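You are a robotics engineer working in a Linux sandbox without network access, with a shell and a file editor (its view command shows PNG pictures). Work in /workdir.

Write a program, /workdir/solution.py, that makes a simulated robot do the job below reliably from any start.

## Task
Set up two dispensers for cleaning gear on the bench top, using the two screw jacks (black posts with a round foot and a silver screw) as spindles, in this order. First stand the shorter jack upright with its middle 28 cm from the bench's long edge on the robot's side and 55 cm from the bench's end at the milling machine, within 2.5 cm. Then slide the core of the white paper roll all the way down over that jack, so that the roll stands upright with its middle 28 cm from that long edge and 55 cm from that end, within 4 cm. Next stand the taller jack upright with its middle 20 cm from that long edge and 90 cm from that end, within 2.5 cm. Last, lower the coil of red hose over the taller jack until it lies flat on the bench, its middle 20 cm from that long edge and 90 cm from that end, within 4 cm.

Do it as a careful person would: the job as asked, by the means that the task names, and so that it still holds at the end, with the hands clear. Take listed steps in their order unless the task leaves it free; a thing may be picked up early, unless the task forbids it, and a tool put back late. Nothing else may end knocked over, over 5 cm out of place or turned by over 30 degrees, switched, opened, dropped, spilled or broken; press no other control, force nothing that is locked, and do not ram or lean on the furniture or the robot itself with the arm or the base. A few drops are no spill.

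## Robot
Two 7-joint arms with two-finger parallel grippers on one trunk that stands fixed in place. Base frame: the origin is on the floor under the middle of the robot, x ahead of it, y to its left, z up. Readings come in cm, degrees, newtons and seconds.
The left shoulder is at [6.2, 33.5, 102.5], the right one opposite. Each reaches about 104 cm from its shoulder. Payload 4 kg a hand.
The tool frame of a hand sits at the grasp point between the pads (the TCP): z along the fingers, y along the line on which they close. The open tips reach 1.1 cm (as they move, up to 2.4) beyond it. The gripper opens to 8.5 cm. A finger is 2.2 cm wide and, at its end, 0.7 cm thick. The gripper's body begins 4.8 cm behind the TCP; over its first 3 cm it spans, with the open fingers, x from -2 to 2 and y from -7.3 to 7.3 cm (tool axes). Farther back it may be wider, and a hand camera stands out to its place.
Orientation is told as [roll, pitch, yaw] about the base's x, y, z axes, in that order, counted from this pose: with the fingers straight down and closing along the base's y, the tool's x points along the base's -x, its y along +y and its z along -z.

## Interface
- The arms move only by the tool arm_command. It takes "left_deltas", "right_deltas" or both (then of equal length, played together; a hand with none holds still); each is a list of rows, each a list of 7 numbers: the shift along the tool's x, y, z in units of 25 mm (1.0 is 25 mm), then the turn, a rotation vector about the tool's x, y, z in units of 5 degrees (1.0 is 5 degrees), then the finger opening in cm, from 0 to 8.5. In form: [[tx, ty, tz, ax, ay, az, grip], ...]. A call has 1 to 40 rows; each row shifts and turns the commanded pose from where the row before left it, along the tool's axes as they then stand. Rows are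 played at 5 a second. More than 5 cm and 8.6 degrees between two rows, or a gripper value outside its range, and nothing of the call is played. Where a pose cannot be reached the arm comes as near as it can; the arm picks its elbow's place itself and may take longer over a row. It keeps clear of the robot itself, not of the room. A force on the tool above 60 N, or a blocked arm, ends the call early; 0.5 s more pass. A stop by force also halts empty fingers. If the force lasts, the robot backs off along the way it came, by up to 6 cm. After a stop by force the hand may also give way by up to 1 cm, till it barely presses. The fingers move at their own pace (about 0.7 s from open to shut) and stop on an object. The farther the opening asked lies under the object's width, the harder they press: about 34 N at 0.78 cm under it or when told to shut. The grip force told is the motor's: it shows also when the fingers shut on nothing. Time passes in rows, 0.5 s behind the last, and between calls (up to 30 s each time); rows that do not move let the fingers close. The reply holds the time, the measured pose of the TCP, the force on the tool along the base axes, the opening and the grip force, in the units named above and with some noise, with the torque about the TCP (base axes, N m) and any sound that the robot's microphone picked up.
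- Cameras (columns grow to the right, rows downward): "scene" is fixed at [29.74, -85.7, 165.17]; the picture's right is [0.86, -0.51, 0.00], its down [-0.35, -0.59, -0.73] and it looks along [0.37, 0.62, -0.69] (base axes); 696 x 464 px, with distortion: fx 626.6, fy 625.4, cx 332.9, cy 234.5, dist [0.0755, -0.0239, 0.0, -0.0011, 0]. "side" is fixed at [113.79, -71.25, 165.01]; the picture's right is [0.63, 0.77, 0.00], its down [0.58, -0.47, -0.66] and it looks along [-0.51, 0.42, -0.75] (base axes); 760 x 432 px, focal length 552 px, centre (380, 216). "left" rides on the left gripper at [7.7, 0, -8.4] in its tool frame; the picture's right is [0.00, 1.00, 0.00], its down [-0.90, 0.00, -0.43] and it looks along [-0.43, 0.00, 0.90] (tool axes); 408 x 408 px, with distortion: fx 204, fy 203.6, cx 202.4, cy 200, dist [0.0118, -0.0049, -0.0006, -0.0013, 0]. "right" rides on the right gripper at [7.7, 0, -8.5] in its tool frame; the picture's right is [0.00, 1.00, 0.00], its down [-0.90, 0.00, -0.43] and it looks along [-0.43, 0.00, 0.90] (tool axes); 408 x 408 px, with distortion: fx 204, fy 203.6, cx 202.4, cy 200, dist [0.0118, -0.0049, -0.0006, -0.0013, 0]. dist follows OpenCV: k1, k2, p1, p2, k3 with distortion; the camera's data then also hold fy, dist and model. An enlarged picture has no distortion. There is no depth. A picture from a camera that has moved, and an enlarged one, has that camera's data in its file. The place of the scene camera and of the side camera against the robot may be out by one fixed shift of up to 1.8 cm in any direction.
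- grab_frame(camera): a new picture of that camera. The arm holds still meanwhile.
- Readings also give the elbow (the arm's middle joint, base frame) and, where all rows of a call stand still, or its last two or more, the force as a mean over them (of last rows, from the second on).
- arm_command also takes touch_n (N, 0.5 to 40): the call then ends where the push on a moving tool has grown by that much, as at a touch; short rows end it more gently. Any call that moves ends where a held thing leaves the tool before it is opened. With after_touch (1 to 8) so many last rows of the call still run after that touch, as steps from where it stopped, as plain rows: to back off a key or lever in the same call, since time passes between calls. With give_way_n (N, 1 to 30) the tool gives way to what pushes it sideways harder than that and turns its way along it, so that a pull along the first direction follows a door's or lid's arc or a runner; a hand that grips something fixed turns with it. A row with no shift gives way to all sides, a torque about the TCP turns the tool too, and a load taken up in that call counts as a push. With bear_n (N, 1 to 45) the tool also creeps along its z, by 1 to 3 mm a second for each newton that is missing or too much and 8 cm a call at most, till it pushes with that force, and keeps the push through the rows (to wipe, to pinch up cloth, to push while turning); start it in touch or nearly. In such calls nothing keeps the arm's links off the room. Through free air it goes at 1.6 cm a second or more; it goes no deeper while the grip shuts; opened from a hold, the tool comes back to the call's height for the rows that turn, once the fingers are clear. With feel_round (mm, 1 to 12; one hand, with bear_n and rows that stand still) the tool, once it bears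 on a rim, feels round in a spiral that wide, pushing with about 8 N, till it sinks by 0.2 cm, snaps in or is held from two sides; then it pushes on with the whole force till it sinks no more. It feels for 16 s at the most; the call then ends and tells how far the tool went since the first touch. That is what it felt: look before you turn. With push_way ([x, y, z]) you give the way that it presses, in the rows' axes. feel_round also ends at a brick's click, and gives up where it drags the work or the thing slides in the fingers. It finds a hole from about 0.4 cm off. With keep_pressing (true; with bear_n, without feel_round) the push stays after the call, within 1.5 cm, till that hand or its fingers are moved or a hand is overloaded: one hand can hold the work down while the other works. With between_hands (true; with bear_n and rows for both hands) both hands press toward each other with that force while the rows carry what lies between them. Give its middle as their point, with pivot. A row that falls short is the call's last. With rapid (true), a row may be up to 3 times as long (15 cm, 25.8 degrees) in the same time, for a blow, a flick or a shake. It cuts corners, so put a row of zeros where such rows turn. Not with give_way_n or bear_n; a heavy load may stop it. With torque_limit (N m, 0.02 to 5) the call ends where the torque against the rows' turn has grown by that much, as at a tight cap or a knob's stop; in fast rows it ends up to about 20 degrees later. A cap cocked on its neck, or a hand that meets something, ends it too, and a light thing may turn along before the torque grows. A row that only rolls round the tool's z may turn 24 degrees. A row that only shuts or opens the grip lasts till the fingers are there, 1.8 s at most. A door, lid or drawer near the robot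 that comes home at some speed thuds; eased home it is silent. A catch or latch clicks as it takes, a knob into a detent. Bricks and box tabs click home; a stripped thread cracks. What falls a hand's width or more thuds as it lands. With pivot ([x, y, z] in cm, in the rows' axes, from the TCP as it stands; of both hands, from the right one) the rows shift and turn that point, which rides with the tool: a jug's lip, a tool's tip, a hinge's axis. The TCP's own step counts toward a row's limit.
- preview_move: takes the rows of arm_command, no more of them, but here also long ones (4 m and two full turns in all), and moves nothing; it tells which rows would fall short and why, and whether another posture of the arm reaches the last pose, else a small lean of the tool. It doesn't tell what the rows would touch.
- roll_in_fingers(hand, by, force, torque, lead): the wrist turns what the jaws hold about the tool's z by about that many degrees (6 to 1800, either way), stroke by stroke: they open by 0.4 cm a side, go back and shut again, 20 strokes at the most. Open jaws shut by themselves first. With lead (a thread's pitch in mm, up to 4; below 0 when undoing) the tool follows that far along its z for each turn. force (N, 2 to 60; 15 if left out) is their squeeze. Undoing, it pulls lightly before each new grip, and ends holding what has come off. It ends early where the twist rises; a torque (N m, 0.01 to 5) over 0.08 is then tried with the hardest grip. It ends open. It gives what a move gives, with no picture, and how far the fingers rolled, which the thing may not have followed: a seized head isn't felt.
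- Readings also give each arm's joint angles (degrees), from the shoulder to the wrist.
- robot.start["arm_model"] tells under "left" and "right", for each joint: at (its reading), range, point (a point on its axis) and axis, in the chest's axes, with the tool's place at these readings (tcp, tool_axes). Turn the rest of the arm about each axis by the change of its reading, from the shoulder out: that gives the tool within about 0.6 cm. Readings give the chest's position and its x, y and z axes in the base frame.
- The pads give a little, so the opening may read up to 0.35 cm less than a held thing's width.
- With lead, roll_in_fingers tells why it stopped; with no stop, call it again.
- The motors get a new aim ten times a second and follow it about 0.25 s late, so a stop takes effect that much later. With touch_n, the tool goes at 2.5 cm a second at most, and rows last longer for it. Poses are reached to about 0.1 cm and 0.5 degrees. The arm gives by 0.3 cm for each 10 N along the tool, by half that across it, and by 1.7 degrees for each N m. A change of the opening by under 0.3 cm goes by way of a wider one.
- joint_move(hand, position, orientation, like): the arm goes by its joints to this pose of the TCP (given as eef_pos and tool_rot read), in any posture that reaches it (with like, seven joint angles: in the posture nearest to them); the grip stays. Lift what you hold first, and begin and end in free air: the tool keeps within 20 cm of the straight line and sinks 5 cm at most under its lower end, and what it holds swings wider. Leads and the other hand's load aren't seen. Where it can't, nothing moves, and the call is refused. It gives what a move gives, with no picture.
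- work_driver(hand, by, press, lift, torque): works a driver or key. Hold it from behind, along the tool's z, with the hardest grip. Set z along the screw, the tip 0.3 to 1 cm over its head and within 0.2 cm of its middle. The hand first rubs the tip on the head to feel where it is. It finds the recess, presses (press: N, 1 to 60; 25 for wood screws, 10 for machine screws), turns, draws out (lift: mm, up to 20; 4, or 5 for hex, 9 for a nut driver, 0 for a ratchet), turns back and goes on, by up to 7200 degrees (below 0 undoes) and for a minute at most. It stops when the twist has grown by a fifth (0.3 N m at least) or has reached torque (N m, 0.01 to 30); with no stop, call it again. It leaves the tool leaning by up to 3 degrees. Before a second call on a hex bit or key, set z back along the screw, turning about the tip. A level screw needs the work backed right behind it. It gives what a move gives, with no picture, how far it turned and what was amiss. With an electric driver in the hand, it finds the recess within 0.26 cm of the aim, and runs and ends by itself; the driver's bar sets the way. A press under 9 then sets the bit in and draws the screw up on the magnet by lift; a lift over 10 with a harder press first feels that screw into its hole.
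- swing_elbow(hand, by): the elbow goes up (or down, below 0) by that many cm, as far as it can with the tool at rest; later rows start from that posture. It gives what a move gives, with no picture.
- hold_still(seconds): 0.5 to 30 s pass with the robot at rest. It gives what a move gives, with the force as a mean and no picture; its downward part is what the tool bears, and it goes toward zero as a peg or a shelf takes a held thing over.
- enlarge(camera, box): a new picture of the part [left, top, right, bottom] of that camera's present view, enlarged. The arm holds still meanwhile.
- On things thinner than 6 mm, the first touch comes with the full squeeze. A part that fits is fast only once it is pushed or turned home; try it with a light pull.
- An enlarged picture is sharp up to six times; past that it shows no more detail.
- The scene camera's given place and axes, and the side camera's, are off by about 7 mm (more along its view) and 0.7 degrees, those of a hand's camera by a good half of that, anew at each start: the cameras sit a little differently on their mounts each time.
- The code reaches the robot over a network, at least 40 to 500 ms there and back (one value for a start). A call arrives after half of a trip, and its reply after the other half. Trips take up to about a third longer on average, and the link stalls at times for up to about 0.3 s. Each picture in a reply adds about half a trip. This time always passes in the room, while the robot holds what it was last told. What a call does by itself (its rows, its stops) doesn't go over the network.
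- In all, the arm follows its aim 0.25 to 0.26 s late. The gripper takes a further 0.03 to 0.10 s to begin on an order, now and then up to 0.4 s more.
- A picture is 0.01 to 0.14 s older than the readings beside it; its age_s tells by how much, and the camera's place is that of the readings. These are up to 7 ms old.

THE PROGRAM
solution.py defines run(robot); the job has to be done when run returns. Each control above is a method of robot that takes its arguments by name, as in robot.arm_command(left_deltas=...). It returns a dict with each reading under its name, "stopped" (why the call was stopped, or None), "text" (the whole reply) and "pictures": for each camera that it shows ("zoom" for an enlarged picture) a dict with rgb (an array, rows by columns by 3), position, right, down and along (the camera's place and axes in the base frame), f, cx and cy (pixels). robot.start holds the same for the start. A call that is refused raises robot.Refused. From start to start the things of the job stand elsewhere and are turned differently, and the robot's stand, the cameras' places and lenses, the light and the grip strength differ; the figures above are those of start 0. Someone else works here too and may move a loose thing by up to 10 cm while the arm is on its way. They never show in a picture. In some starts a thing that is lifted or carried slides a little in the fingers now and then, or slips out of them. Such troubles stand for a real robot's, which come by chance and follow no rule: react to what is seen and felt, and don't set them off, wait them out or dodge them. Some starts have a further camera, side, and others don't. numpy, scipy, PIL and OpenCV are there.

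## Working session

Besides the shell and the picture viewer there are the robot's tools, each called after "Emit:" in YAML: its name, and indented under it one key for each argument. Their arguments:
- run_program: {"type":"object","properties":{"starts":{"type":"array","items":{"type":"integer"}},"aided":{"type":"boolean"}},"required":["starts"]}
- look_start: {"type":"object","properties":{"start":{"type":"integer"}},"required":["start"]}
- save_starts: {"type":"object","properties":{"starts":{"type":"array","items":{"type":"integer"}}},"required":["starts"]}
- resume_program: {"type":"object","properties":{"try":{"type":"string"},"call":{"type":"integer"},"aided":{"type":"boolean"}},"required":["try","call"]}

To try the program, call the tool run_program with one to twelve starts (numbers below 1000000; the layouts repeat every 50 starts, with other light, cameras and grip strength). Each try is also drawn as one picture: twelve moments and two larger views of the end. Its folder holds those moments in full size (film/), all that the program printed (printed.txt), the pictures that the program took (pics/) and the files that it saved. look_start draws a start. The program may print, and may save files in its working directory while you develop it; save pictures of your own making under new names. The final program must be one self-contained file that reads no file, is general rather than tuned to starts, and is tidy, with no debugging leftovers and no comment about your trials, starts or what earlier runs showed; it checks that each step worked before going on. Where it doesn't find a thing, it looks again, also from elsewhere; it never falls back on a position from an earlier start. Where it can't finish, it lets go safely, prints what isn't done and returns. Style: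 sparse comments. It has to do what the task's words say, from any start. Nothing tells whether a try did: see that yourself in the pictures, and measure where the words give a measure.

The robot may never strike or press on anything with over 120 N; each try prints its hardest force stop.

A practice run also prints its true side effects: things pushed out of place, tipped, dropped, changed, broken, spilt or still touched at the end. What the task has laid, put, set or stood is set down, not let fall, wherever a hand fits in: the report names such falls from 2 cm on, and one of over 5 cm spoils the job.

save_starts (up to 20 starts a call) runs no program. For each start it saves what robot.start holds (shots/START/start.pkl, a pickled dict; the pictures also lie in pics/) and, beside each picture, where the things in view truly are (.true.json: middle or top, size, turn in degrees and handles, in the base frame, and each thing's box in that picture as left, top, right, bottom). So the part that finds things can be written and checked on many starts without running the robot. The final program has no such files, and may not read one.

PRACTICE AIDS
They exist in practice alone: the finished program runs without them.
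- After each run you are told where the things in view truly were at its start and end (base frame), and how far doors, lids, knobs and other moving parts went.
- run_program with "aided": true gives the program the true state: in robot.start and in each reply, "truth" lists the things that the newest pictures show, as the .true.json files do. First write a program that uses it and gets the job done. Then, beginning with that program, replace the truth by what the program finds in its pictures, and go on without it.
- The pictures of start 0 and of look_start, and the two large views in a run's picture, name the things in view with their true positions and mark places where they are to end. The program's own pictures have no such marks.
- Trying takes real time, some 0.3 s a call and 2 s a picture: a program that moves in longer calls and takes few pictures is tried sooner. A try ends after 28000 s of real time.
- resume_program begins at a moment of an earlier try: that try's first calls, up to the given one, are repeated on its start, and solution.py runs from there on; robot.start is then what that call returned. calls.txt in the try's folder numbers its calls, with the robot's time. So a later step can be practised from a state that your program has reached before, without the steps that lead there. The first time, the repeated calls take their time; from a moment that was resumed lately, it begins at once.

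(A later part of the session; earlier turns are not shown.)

```bash
cd /workdir && wc -l src/* && cat src/a_vision.py
```

```text
  440 src/a_vision.py
  235 src/b_motion.py
  534 src/c_job.py
 1209 total
"""Sets up two dispensers: a paper roll on the short screw jack, a hose coil on the tall one.

Lengths are in cm and angles in degrees, in the base frame, unless named otherwise.
"""
import copy
import itertools
from collections import namedtuple

import cv2
import numpy as np
from scipy import ndimage
from scipy.spatial.transform import Rotation

BENCH_Z = 72.0
UP = np.array([0.0, 0.0, 1.0])


def unit(v):
    v = np.asarray(v, float)
    return v / np.maximum(np.linalg.norm(v, axis=-1, keepdims=True), 1e-9)


def turn(rotvec):
    return Rotation.from_rotvec(rotvec, degrees=True).as_matrix()


def heading(azimuth):
    return turn(azimuth * UP)[:, 0]


def azimuth_of(v):
    return float(np.degrees(np.arctan2(v[1], v[0])))


def flat_distance(a, b):
    return float(np.linalg.norm(np.asarray(a)[:2] - np.asarray(b)[:2]))


# ---------------------------------------------------------------- shapes

# How the colour changes across an outline, going outward.
BRIGHTER = np.full(3, 1 / 3)
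DARKER = -BRIGHTER
LESS_RED = np.array([-1.0, 0.5, 0.5])
ANY_CHANGE = np.zeros(3)


class Lathe:
    """A solid of revolution about its z axis.

    skin: (height, radius) corners of the part whose outline is looked for.
    rings: (bottom, top, inner radius, outer radius) pieces that fill the whole solid.
    """

    def __init__(self, skin, rings, tint=ANY_CHANGE, spacing=1.0, bore=None, rough=0.03):
        self.skin = np.array(skin, float)
        self.rings = np.array(rings, float)
        self.tint, self.spacing, self.bore, self.rough = tint, spacing, bore, rough
        self.height = self.rings[:, 1].max()
        self.radius = self.rings[:, 3].max()

    def gap(self, points):
        r = np.hypot(points[..., 0], points[..., 1])[..., None]
        h = points[..., 2:]
        bottom, top, inner, outer = self.rings.T
        dr = np.maximum(r - outer, np.where(inner > 0, inner - r, -np.inf))
        dh = np.maximum(bottom - h, h - top)
        outside = np.hypot(np.maximum(dr, 0), np.maximum(dh, 0))
        return (outside + np.minimum(np.maximum(dr, dh), 0)).min(-1)

    def surface(self):
        """Points spread over the outer wall."""
        return np.array([(r * np.cos(phi), r * np.sin(phi), h) for bottom, top, _, r in self.rings
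                         for h in np.linspace(bottom, top, int((top - bottom) / 4) + 2)
                         for phi in np.linspace(0, 2 * np.pi, int(2 * r) + 2, endpoint=False)])

    def outline(self, eye):
        """Rows of point, tangent, outward direction and tint of the outline seen from eye."""
        far, bearing = np.hypot(eye[0], eye[1]), np.arctan2(eye[1], eye[0])
        steps = np.diff(self.skin, axis=0)
        normals = unit(np.c_[-steps[:, 1], steps[:, 0]])
        rows = []

        def add(h, r, phi, normal, slope, tint):
            h, r, phi = np.broadcast_arrays(h, r, phi + bearing)
            out = np.c_[np.cos(phi), np.sin(phi), 0 * phi]
            along = np.cross(UP, out) if slope is None else slope[0] * UP + slope[1] * out
            rows.append(np.c_[out * r[:, None] + np.outer(h, UP), along,
                              normal[0] * UP + normal[1] * out, np.tile(tint, (len(h), 1))])

        def circle(r, spacing):
            return np.linspace(0, 2 * np.pi, int(2 * np.pi * r / spacing), endpoint=False)

        for i, ((h, r), step, normal) in enumerate(zip(self.skin, steps, normals)):
            if abs(normal[1]) > 0.05:
                cos = (r - normal[0] / normal[1] * (eye[2] - h)) / max(far, 1e-6)
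                count = max(1, int(np.hypot(*step) / self.spacing))
                share = (np.arange(count) + 0.5) / count
                for side in (-1, 1) if abs(cos) < 0.98 else ():
                    add(h + share * step[0], r + share * step[1], side * np.arccos(cos),
                        normal, unit(step), self.tint)
            before = normals[i - 1]
            if i and before[0] * normal[1] - before[1] * normal[0] < 0:
                phi = circle(r, self.spacing)
                facing = [n[1] * (far * np.cos(phi) - r) + n[0] * (eye[2] - h) for n in (before, normal)]
                add(h, r, phi[facing[0] * facing[1] < 0], unit(before + normal), None, self.tint)
        for h, side in ((0, -1), (self.height, 1)) if self.bore else ():
            if side * (eye[2] - h) > 0.2 * far:
                add(h, self.bore, circle(self.bore, 0.4), (0, -1), None, DARKER)
        return np.vstack([np.zeros((0, 12)), *rows]).reshape(-1, 4, 3)


class BenchTop:
    """The bench's near corner at the mill: x runs along that end, y along the long edge."""

    BEVEL = 0.45
    rough = 0.1

    @classmethod
    def outline(cls, eye):
        rows = []
        if eye[0] > 0:
            rows += [[(cls.BEVEL, y, 0), (0, 1, 0), (-1, 0, 0), DARKER] for y in np.arange(20, 135, 2.0)]
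        # From a steep view the mill's control panel hides the end.
        if eye[2] < 0.85 * eye[1]:
            rows += [[(x, cls.BEVEL, 0), (1, 0, 0), (0, -1, 0), BRIGHTER] for x in np.arange(10, 52, 1.0)]
        return np.array(rows, float).reshape(-1, 4, 3)


def jack_shape(post, height):
    skin = [(0, 0), (0, 2.77), (1.3, 2.72), (2.65, 1.62), (post, 1.46)]
    rings = [(0, 1.4, 0, 2.8), (1.4, 2.1, 0, 2.1), (0, post, 0, 1.55),
             (post, height, 0, 0.8), (height - 2, height, 0, 1.35)]
    return Lathe(skin, rings, BRIGHTER, 0.7)


SHORT, TALL, ROLL, HOSE = "short jack", "tall jack", "paper roll", "hose coil"
SHORT_POST = 7.15
SHAPES = {
    SHORT: jack_shape(SHORT_POST, 13.0),
    TALL: jack_shape(12.1, 22.0),
    ROLL: Lathe([(0, 0), (0, 5.57), (23, 5.57), (23, 0)], [(0, 23, 2.03, 5.6)], ANY_CHANGE, 1.0, bore=2.02),
    HOSE: Lathe([(0, 11.5), (0, 12.2), (0.6, 12.75), (6.2, 12.8), (6.8, 12.3), (6.8, 10.8), (6.2, 10.2),
                 (0.6, 10.35), (0, 10.9), (0, 11.5)], [(0.2, 6.7, 10.3, 12.7)], LESS_RED, 1.5, rough=0.3),
}
UPPER_POST = Lathe([(8.2, 1.52), (11.8, 1.46)], SHAPES[TALL].rings, BRIGHTER, 0.4)

# Expected error of x, y, z, the turns about x, y, z and the squash; zero keeps one fixed.
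STANDING = (3, 3, 0, 0, 0, 0, 0)
LYING = (3, 3, 0, 0, 0, 15, 0)
PROPPED = (3, 3, 1.5, 3, 3, 0, 0)
PINCHED = (1, 1, 1, 4, 4, 0, 0.1)
MOUNT_ERROR = np.array([0.35, 0.35, 0.7, 0.3, 0.3, 0.3])


class Thing:
    """A shape with the middle of its foot at pos, its axes being the columns of rot."""

    def __init__(self, shape, pos, rot=None, freedom=STANDING):
        self.shape = shape
        self.pos = np.array(pos, float)
        self.rot = np.eye(3) if rot is None else rot
        self.freedom = np.array(freedom, float)
        self.pinch = np.zeros(3)
        self.squash = 0.0

    @property
    def axis(self):
        return self.rot[:, 2]

    @property
    def top(self):
        return self.pos + self.shape.height * self.axis

    @property
    def middle(self):
        return (self.pos + self.top) / 2

    @property
    def lean(self):
        return float(np.degrees(np.arccos(np.clip(self.axis[2], -1, 1))))

    def shifted(self, change):
        other = copy.copy(self)
        other.pos = self.pos + change[:3]
        other.rot = turn(change[3:6]) @ self.rot
        other.squash = self.squash + change[6]
        return other

    def put_at(self, place):
        return self.shifted(np.r_[np.asarray(place)[:2] - self.middle[:2], np.zeros(5)])

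    @property
    def matrix(self):
        """The axes as seen: a pinched roll is flattened along the pinch."""
        return (np.eye(3) - self.squash * np.outer(self.pinch, self.pinch)) @ self.rot

    def gap(self, points):
        return self.shape.gap((points - self.pos) @ self.rot)

    def covers(self, points):
        return self.shape.gap((points - self.pos) @ np.linalg.inv(self.matrix).T) < -0.1


def standing(shape, place):
    return Thing(shape, (*place[:2], BENCH_Z))


def lying(shape, azimuth):
    """The shape on its side, resting on the rims of its two ends, its top toward the azimuth."""
    slope = np.degrees(np.arctan2(shape.radius - shape.rings[-1, 3], shape.height))
    return Thing(shape, (0, 0, BENCH_Z + shape.radius), turn(azimuth * UP) @ turn([0, 90 + slope, 0]), LYING)


# ---------------------------------------------------------------- pictures

class View:
    """A picture of a hand camera; mount is that camera's measured error, shared by its pictures."""

    def __init__(self, picture, mount, opening):
        self.image = cv2.GaussianBlur(picture["rgb"].astype(np.float32), (0, 0), 0.6)
        u, _, vt = np.linalg.svd(np.array([picture[k] for k in ("right", "down", "along")], float).T)
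        self.axes = u @ vt
        self.place = np.array(picture["position"], float)
        self.focal = np.array([picture["f"], picture.get("fy", picture["f"])], float)
        self.centre = np.array([picture["cx"], picture["cy"]]) - 0.5
        self.dist = picture.get("dist", np.zeros(5))
        self.mount, self.opening = mount, opening
        self.white = np.percentile(self.image.mean(-1), 70)

    @property
    def eye(self):
        return self.place + self.axes @ self.mount[:3]

    def local(self, points, change=0.0):
        mount = self.mount + change
        return (points - (self.place + self.axes @ mount[:3])) @ (self.axes @ turn(mount[3:]))

    def locate(self, points, change=0.0):
        """The points' pixels, and whether these are in the picture and clear of the hand's own fingers."""
        p = self.local(points, change)
        x, y = (np.clip(p[..., i] / np.maximum(p[..., 2], 1e-3), -1.5, 1.5) for i in (0, 1))
        k1, k2, p1, p2, k3 = self.dist
        r2 = x * x + y * y
        radial = 1 + r2 * (k1 + r2 * (k2 + r2 * k3))
        u = (x * radial + 2 * p1 * x * y + p2 * (r2 + 2 * x * x)) * self.focal[0] + self.centre[0]
        v = (y * radial + 2 * p2 * x * y + p1 * (r2 + 2 * y * y)) * self.focal[1] + self.centre[1]
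        aside, half = np.abs(x) / np.maximum(0.43 + 0.9 * y, 0.1), self.opening / 2
        hidden = (y > 0.6) | ((y > 0.08) & (aside > (half - 0.4) / 8.8) & (aside < (half + 1 + 3 * y) / 6.6))
        inside = (u > 3) & (u < self.image.shape[1] - 4) & (v > 3) & (v < self.image.shape[0] - 4)
        return np.stack([u, v], -1), (p[..., 2] > 3) & inside & ~hidden

    def project(self, points, change=0.0):
        return self.locate(points, change)[0]

    def colours(self, px):
        flat = px.reshape(-1, px.shape[-2], 2).astype(np.float32)
        out = cv2.remap(self.image, flat, None, cv2.INTER_LINEAR, borderMode=cv2.BORDER_REPLICATE)
        return out.reshape(px.shape[:-1] + (3,))


def contrast(inner, outer, tints):
    """The colour change of the expected kind, against the local brightness."""
    change = outer - inner
    signed = (change * tints).sum(-1)
    return np.where(tints.any(-1), signed, np.linalg.norm(change, axis=-1) / np.sqrt(3))


class Trace:
    """The part of a thing's outline that one view should show."""

    def __init__(self, thing, view, others=(), clip=True):
        matrix, origin = thing.matrix, thing.pos
        rows = thing.shape.outline(np.linalg.solve(matrix, view.eye - origin))
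        points = rows[:, 0] @ matrix.T + origin
        keep = view.locate(points)[1] if clip else np.ones(len(points), bool)
        sight = unit(view.eye - points)[:, None] * np.geomspace(0.6, 45, 36)[:, None]
        for other in (thing, *others):
            if isinstance(other.shape, Lathe):
                keep &= ~other.covers(points[:, None] + sight).any(1)
        if isinstance(thing.shape, Lathe) and not thing.shape.bore:
            # An outline doesn't show against the thing's own colour.
            keep &= ~thing.covers((points + 0.2 * rows[:, 2] @ matrix.T)[:, None] - sight).any(1)
        rows, self.points = rows[keep], points[keep]
        self.local, self.tints, self.view = rows[:, 0], rows[:, 3], view
        self.px = view.project(self.points)
        along, out = (view.project(self.points + 0.01 * rows[:, i] @ matrix.T) - self.px for i in (1, 2))
        normals = unit(along[:, ::-1] * [1, -1])
        self.normals = normals * np.where((normals * out).sum(1) < 0, -1, 1)[:, None]
        self.scale = view.focal[0] / np.maximum(view.local(self.points)[:, 2], 3)

    def find_edges(self, reach):
        """Per point, the offset in pixels of the best edge within reach, and whether there is one."""
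        width = np.maximum(reach * self.scale, 2.0)[:, None]
        half = int(min(width.max(), 60)) + 2
        offsets = np.arange(-half, half + 1.0)
        line = self.px[:, None] + offsets[:, None] * self.normals[:, None]
        sideways = (self.normals[:, ::-1] * [1, -1])[:, None]
        colours = sum(self.view.colours(line + k * sideways) for k in (-1.2, 0, 1.2)) / 3
        strength = contrast(colours[:, :-2], colours[:, 2:], self.tints[:, None])
        before, here, after = strength[:, :-2], strength[:, 1:-1], strength[:, 2:]
        offsets = offsets[2:-2]
        peak = (here >= before) & (here > after) & (np.abs(offsets) <= width)
        best = np.argmax(peak * here * np.exp(-(offsets / width) ** 2), axis=1)
        pick = np.arange(len(best)), best
        bend = np.minimum(before[pick] - 2 * here[pick] + after[pick], -1e-6)
        found = peak[pick] & (here[pick] > 2.5 + 0.035 * colours[:, half].mean(-1))
        return offsets[best] + np.clip(0.5 * (before[pick] - after[pick]) / bend, -0.5, 0.5), found

    def misfit(self, thing, edges, change=0.0):
        px = self.view.project(self.local @ thing.matrix.T + thing.pos, change)
        return ((px - self.px) * self.normals).sum(1) - edges


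def fit(things, views, others=(), reaches=(1.5, 1.0, 0.6, 0.35, 0.25), mounts=(), mount_error=MOUNT_ERROR):
    """Moves the things, and the given camera mounts, until the outlines lie on the pictures' edges."""
    spread = np.concatenate([t.freedom for t in things] + [mount_error] * len(mounts))
    total = np.zeros(len(spread))
    for reach in reaches:
        groups = []
        for i, thing in enumerate(things):
            for view in views:
                trace = Trace(thing, view, [t for t in (*things, *others) if t is not thing])
                if len(trace.px) < 4:
                    continue
                edges, found = trace.find_edges(reach)
                jacobian = np.zeros((len(edges), len(spread)))
                for k in np.flatnonzero(thing.freedom):
                    jacobian[:, 7 * i + k] = trace.misfit(thing.shifted(1e-3 * np.eye(7)[k]), 0) / 1e-3
                for m, mount in enumerate(mounts):
                    for k in range(6) if mount is view.mount else ():
                        column = 7 * len(things) + 6 * m + k
                        jacobian[:, column] = trace.misfit(thing, 0, 1e-3 * np.eye(6)[k]) / 1e-3
                noise = np.hypot(0.6, thing.shape.rough * trace.scale)
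                limit = np.maximum(0.3 * reach * trace.scale, noise)
                groups.append(np.c_[jacobian * spread, edges, noise, limit][found])
        if not groups:
            return
        rows = np.vstack(groups)
        jacobian, (edges, noise, limit) = rows[:, :-3], rows[:, -3:].T
        step = np.zeros(len(spread))
        for softness in (4, 2, 1, 1, 1, 1):
            weight = 1 / (1 + ((jacobian @ step - edges) / (softness * limit)) ** 2) ** 2 / noise ** 2
            normal = jacobian.T @ (jacobian * weight[:, None]) + np.eye(len(spread))
            step = np.linalg.solve(normal, jacobian.T @ (weight * edges) - total)
        total += step
        step *= spread
        for i, thing in enumerate(things):
            vars(thing).update(vars(thing.shifted(step[7 * i:7 * i + 7])))
        for mount, change in zip(mounts, step[7 * len(things):].reshape(-1, 6)):
            mount += change


def support(thing, views, others=()):
    """The share of the thing's outline that the pictures bear out."""
    hits, count = 0, 6
    slack = 0.12 + 1.2 * thing.shape.rough
    for view in views:
        trace = Trace(thing, view, others)
        if len(trace.px):
            edges, found = trace.find_edges(2.5 * slack)
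            hits += np.sum(found & (np.abs(edges) < np.maximum(slack * trace.scale, 1.0)))
            count += len(edges)
    return hits / count


def tallness(jack, views, others=()):
    """How much it looks as if the black post went on to the taller jack's height."""
    post = Thing(UPPER_POST, jack.pos, jack.rot)
    shades = [np.ones(2)]
    for view in views:
        trace = Trace(post, view, others)
        if len(trace.px):
            inside = trace.px - 0.45 * trace.scale[:, None] * trace.normals
            shades.append(view.colours(inside).mean(-1) / view.white)
    return support(post, views, others) - np.concatenate(shades).clip(0, 1).mean()


def likeness(thing, views, shifts, band):
    """Per view, the summed outline contrast and the count of points seen, for the thing at each shift."""
    sums = np.zeros((2, len(views), len(shifts)))
    for i, view in enumerate(views):
        trace = Trace(thing, view, clip=False)
        px, seen = view.locate(trace.points + shifts[:, None])
        if not seen.any():
            continue
        across = trace.normals * np.maximum(band * trace.scale, 1.5)[:, None]
        inner, outer = view.colours(px - across), view.colours(px + across)
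        level = 0.2 * (inner + outer).mean(-1) + 8
        score = np.tanh(contrast(inner, outer, trace.tints) / level)
        if not trace.tints.any(-1).all():
            # Paper is bright and even, whatever lies behind it.
            bright = inner.mean(-1) / view.white
            score = np.where(trace.tints.any(-1), 2 * score, score * np.clip(3 * bright - 1.8, -1, 1))
        sums[:, i] = (score * seen).sum(1), seen.sum(1)
    return sums


def candidates(models, views, low, high, count):
    """The likeliest places, between the corners low and high, for a thing posed like one of the models."""
    step = models[0].shape.spacing
    size = int(round(10 / step))
    cell = np.stack(np.meshgrid(*[(np.arange(size) - (size - 1) / 2) * step] * 2, [0], indexing="ij"), -1)
    xs, ys = (np.arange(low[i], high[i], size * step) + size * step / 2 for i in (0, 1))
    scores = []
    for model in models:
        maps = np.block([[likeness(model.put_at((x, y)), views, cell.reshape(-1, 3), max(0.6, 0.7 * step))
                          .reshape(2, -1, size, size) for y in ys] for x in xs])
        scores.append(sum(ndimage.maximum_filter(m, 3) + m for m in maps[0]) / 2 / (maps[1].sum(0) + 25))
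    scores = np.array(scores)
    peaks = sorted(np.argwhere(scores == ndimage.maximum_filter(scores, (3, 7, 7))), key=lambda p: -scores[tuple(p)])
    return [models[peak[0]].put_at(low[:2] + (peak[1:] + 0.5) * step) for peak in peaks[:count]]


def find_bench(views):
    """The bench's corner: first the long edge, then the nearest line that passes for its end."""
    bench = Thing(BenchTop, (52, -80, BENCH_Z), freedom=(3, 3, 0, 0, 0, 3, 0))

    def profile(shifts, which):
        total, count = np.zeros(len(shifts)), 20.0
        for view in views:
            trace = Trace(bench, view, clip=False)
            mine = trace.local[:, which] == BenchTop.BEVEL
            if mine.any():
                px, seen = view.locate(trace.points[mine] + shifts[:, None])
                across = 2.0 * trace.normals[mine]
                inner, outer = view.colours(px - across), view.colours(px + across)
                score = np.tanh(contrast(inner, outer, trace.tints[mine]) / (0.1 * (inner + outer).mean(-1) + 5))
                total += ndimage.maximum_filter((score * seen).sum(1), 5) + (score * seen).sum(1)
                count = count + 2 * seen.sum(1)
        return total / count

    offsets = np.arange(-20, 20, 0.25)
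    bench.pos[0] += offsets[np.argmax(profile(np.outer(offsets, [1, 0, 0]), 0))]
    score = profile(np.outer(offsets, [0, 1, 0]), 1)
    peaks = (score == ndimage.maximum_filter(score, 15)) & (score >= 0.8 * score.max())
    if score.max() < 0.2:
        return None
    bench.pos[1] += offsets[peaks].max()
    return bench
```

```bash
cd /workdir && cat src/b_motion.py
```

```text
# ---------------------------------------------------------------- arms

# A pose is x, y, z, azimuth, tilt, bank: the fingers lean by tilt from straight down toward the
# azimuth, with the camera on top, and bank rolls the hand about that heading.
UPPER_ARM, FOREARM, HAND_LENGTH = 42.1, 31.4, 31.0
CAMERA = np.array([7.7, 0.0, -8.45])
READING_AXES = np.diag([-1.0, 1.0, -1.0])
EASY_POSTURE = [0, 20, 0, 75, 0, 70, 0]
WIDE = 8.5
PAD = 1.2
LIGHT_GRIP = 0.1
MARGIN = 2.5
HAND = Lathe([], [(-35, -8, 0, 5.5), (-18, -8, 0, 9.5), (-8, 2, 0, 5)])


class Setback(Exception):
    """A step went otherwise than planned, so the bench has to be looked at anew."""


class Box:
    def __init__(self, low, high):
        self.centre, self.half = (low + high) / 2, (high - low) / 2

    def gap(self, points):
        beyond = np.abs(points - self.centre) - self.half
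        return np.linalg.norm(np.maximum(beyond, 0), axis=-1) + np.minimum(beyond.max(-1), 0)


def axes_of(pose):
    angles = np.asarray(pose, float)[..., [3, 5, 4]] * [1, 1, -1]
    return Rotation.from_euler("ZXY", angles, degrees=True).as_matrix() * [1, -1, -1]


def pose_of(position, axes):
    azimuth, bank, pitch = Rotation.from_matrix(axes * [1, -1, -1]).as_euler("ZXY", degrees=True)
    return np.r_[position, azimuth, -pitch, bank]


def raised(pose, height):
    return pose + np.r_[height * UP, 0, 0, 0]


def backed(pose, distance):
    fingers = axes_of(pose)[..., 2]
    return pose - distance * np.concatenate([fingers, 0 * fingers], -1)


def sample(path, step):
    """Poses along the path, at most step cm apart, pausing at each corner."""
    poses = [path[0]]
    for a, b in zip(path, path[1:]):
        length = max(np.linalg.norm((b - a)[:3]) / step, np.linalg.norm((b - a)[3:]) / (1.65 * step))
        if length > 0.01:
            poses += [*np.linspace(a, b, int(np.ceil(length)) + 1)[1:], b]
    return np.array(poses + [path[-1]])


def detours(start, goal, count):
    """Paths from start to goal by way of two scattered stops, at various heights."""
    rng = np.random.default_rng(0)
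    stops = start + np.sort(rng.uniform(-0.4, 1.4, (count, 2, 1)).clip(0, 1), axis=1) * (goal - start)
    stops += rng.choice([0, 0.3, 1], (count, 2, 1)) * rng.normal(size=(count, 2, 6)) * [13, 13, 0, 25, 0, 0]
    between = stops[np.arange(count), rng.integers(2, size=count)]
    paths = np.stack(np.broadcast_arrays(start, stops[:, 0], between, stops[:, 1], goal), axis=1)
    cruise = max(start[2], goal[2]) + rng.choice([0, 0, 0, 8, 16, 25], (count, 1))
    low = rng.random((count, 3)) < [0.5, 0, 0.5]
    paths[:, 1:4, 2] = np.where(low, [start[2], 0, goal[2]], cruise)
    return paths


def hand_balls(opening):
    """Centres and radii, in the tool frame, of balls that cover the hand."""
    finger = [(0, opening / 2 + 0.3, 0.7, 1.3), (0, opening / 2 + 1, -2, 1.6), (0, 3 + 0.27 * opening, -5, 2),
              (0, 3 + 0.27 * opening, -7.5, 2), (6, 2.5, -16, 2.8)]
    body = [(0, 0, -z, 4.7) for z in range(10, 35, 4)] + [(8, 0, -10, 2.8), (-4, 0, -12, 2.5)]
    return np.vstack([finger, np.multiply(finger, [1, -1, 1, 1]), body])


class Arm:
    def __init__(self, robot, side):
        self.robot, self.side = robot, side
        self.shoulder = np.array(robot.start["chest position"]) + [6.2, 33.5 if side == "left" else -33.5, 0]
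        self.mount = np.zeros(6)
        self.opening = WIDE
        self.load = None
        self.take_readings(robot.start)

    def take_readings(self, reply):
        angles = reply[self.side + "_tool_rot"]
        axes = Rotation.from_euler("xyz", angles, degrees=True).as_matrix() @ READING_AXES
        self.pose = pose_of(reply[self.side + "_eef_pos"], axes)
        self.width = reply[self.side + "_grip_width"]
        self.angles = np.array(reply[self.side + "_joint angles"], float)
        self.force = np.array(reply.get(self.side + "_mean force", reply[self.side + "_ft_force"]), float)
        self.hand = Thing(HAND, self.pose[:3], axes)
        if self.load:
            self.load.pos = self.pose[:3] + axes @ self.load_pos
            self.load.rot = axes @ self.load_rot
            self.load.pinch = axes[:, 1]

    @property
    def twisted(self):
        return np.abs(self.angles - EASY_POSTURE).max() > 60

    def hold(self, thing):
        """Notes where the thing lies in the hand."""
        self.load = thing
        thing.pinch = self.hand.rot[:, 1]
        self.load_pos = (thing.pos - self.hand.pos) @ self.hand.rot
        self.load_rot = self.hand.rot.T @ thing.rot

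    def pose_for(self, foot, azimuth=None):
        """The pose in which the held thing is upright with the middle of its foot there."""
        righting = turn(unit(np.cross(self.load.axis, UP)) * self.load.lean)
        pose = pose_of(foot, righting @ self.hand.rot)
        if azimuth is not None:
            pose[3] = azimuth
        pose[:3] -= axes_of(pose) @ self.load_pos
        return pose

    def look(self):
        picture = self.robot.grab_frame(camera=self.side)["pictures"][self.side]
        return View(picture, self.mount, self.width)

    def command(self, rows, touch=None):
        """Plays the rows; False if a touch ended them."""
        options = {"touch_n": touch} if touch else {}
        reply = self.robot.arm_command(**{self.side + "_deltas": rows}, **options)
        self.take_readings(reply)
        stop = reply["stopped"] or ""
        if self.load and ("left the tool" in stop or self.width < 1.2):
            self.set_grip(WIDE)
            raise Setback("the held thing slipped out")
        if stop and "as was asked" not in stop:
            raise Setback(stop)
        return not stop

    def set_grip(self, opening):
        if self.load:
            vars(self.load).update(vars(standing(self.load.shape, self.load.pos)))
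        self.load, self.opening = None, opening
        self.take_readings(self.robot.arm_command(**{self.side + "_deltas": [[0] * 6 + [opening]] * 3}))

    def rows(self, path, step):
        poses = sample([self.pose, *path], step)
        axes = axes_of(poses)
        shifts = np.einsum("nji,nj->ni", axes[:-1], np.diff(poses[:, :3], axis=0))
        turns = Rotation.from_matrix(axes[:-1].transpose(0, 2, 1) @ axes[1:]).as_rotvec(degrees=True)
        return np.c_[shifts / 2.5, turns / 5, np.full(len(turns), self.opening)].tolist()

    def check_reach(self, *path):
        rows = [row for row in self.rows(path, 9) if np.abs(row[:6]).max() > 1e-6][:40]
        if rows and "every row is in reach" not in self.robot.preview_move(**{self.side + "_deltas": rows})["text"]:
            raise Setback(f"the {self.side} arm can't follow its path")

    def move(self, *path, step=4.5, touch=None):
        """Goes through the poses, step cm a row; False if a touch ended the move."""
        rows = self.rows(path, step)
        return all(self.command(rows[first:first + 40], touch) for first in range(0, len(rows), 40))

    def swing_to(self, pose):
        """Goes there by the joints, into a posture with the elbow up."""
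        angles = Rotation.from_matrix(axes_of(pose) @ READING_AXES).as_euler("xyz", degrees=True)
        self.take_readings(self.robot.joint_move(hand=self.side, position=pose[:3].tolist(),
                                                 orientation=angles.tolist(), like=EASY_POSTURE))
        self.move(pose, step=1)

    def joints(self, poses):
        """The wrist and the elbow, the latter taken to be as high as it goes."""
        wrist = backed(poses, HAND_LENGTH)[:, :3]
        way, far = unit(wrist - self.shoulder), np.linalg.norm(wrist - self.shoulder, axis=1, keepdims=True)
        along = np.minimum((UPPER_ARM ** 2 - FOREARM ** 2 + far ** 2) / (2 * far), UPPER_ARM)
        return wrist, self.shoulder + along * way + np.sqrt(UPPER_ARM ** 2 - along ** 2) * unit(UP - way * way[:, 2:])

    def slack(self, poses):
        """About how far the poses lie within the arm's easy reach."""
        wrist, elbow = self.joints(poses)
        far = np.linalg.norm(wrist - self.shoulder, axis=1)
        bend = np.degrees(np.arccos((unit(wrist - elbow) * unit(poses[:, :3] - wrist)).sum(1).clip(-1, 1)))
        return np.min([71.8 - far, far - 36, (105 - bend) / 3], axis=0)

    def clearance(self, poses, obstacles, opening):
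        """How far the hand, the forearm and the load stay from the obstacles in each pose."""
        balls = hand_balls(opening)
        if self.load:
            surface = self.load.shape.surface() @ self.load_rot.T + self.load_pos
            balls = np.vstack([balls, np.c_[surface, np.zeros(len(surface))]])
        centres = poses[:, None, :3] + np.einsum("nij,kj->nki", axes_of(poses), balls[:, :3])
        wrist, elbow = self.joints(poses)
        centres = np.concatenate([centres, np.linspace(wrist, elbow, 4, axis=1)], 1)
        radii = np.r_[balls[:, 3], np.full(4, 5.5)]
        return np.min([(obstacle.gap(centres) - radii).min(1) for obstacle in obstacles], axis=0)

    def find_path(self, goal, obstacles):
        """The shortest free path among many detours; a load is kept low where it can be."""
        start = self.pose
        paths = detours(start, goal, 1500)
        lengths = np.linalg.norm(np.diff(paths, axis=1) * [1, 1, 1, 0.2, 0.2, 0.2], axis=2)
        heights = (paths[:, 1:, 2] + paths[:, :-1, 2]) / 2 - min(start[2], goal[2])
        costs = (lengths * (1 + (0.1 if self.load else 0) * heights)).sum(1)

        def shortfall(poses, measure, wanted):
            """Near its ends a path need not have more room than they have."""
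            away = np.linalg.norm(poses[:, None, :3] - [start[:3], goal[:3]], axis=2)
            room = measure(np.vstack([start, goal, poses]))
            return (np.minimum((room[:2] - 0.3 + 0.1 * away).min(1), wanted) - room[2:]).max()

        best, least = None, 1.5
        for path in [np.array([start, goal]), *paths[np.argsort(costs)]]:
            if shortfall(path, self.slack, 0) > 0:
                continue
            for poses in (path, sample(path, 2.0)):
                lack = shortfall(poses, lambda p: self.clearance(p, obstacles, self.width), MARGIN)
                if lack >= least:
                    break
            else:
                if shortfall(poses, self.slack, 0) <= 0:
                    best, least = path, lack
            if least <= 0:
                break
        if best is None:
            raise Setback(f"no free path for the {self.side} hand")
        return best

    def viewpoint(self, point, azimuth, tilt, height, obstacles):
        """A free pose at that height whose camera sees the point, tilted as nearly so as can be."""
        tilts = np.arange(10, 70, 2.0)
        poses = np.c_[np.tile([*point[:2], height, azimuth], (len(tilts), 1)), tilts, 0 * tilts]
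        eyes = axes_of(poses) @ CAMERA
        distances = (height + eyes[:, 2] - point[2]) * np.tan(np.radians(tilts - 17))
        poses[:, :2] -= eyes[:, :2] + np.outer(distances, heading(azimuth)[:2])
        free = (self.slack(poses) > 0.5) & (self.clearance(poses, obstacles, self.width) > MARGIN)
        return poses[free][np.argmin(np.abs(tilts[free] - tilt))] if free.any() else None
```

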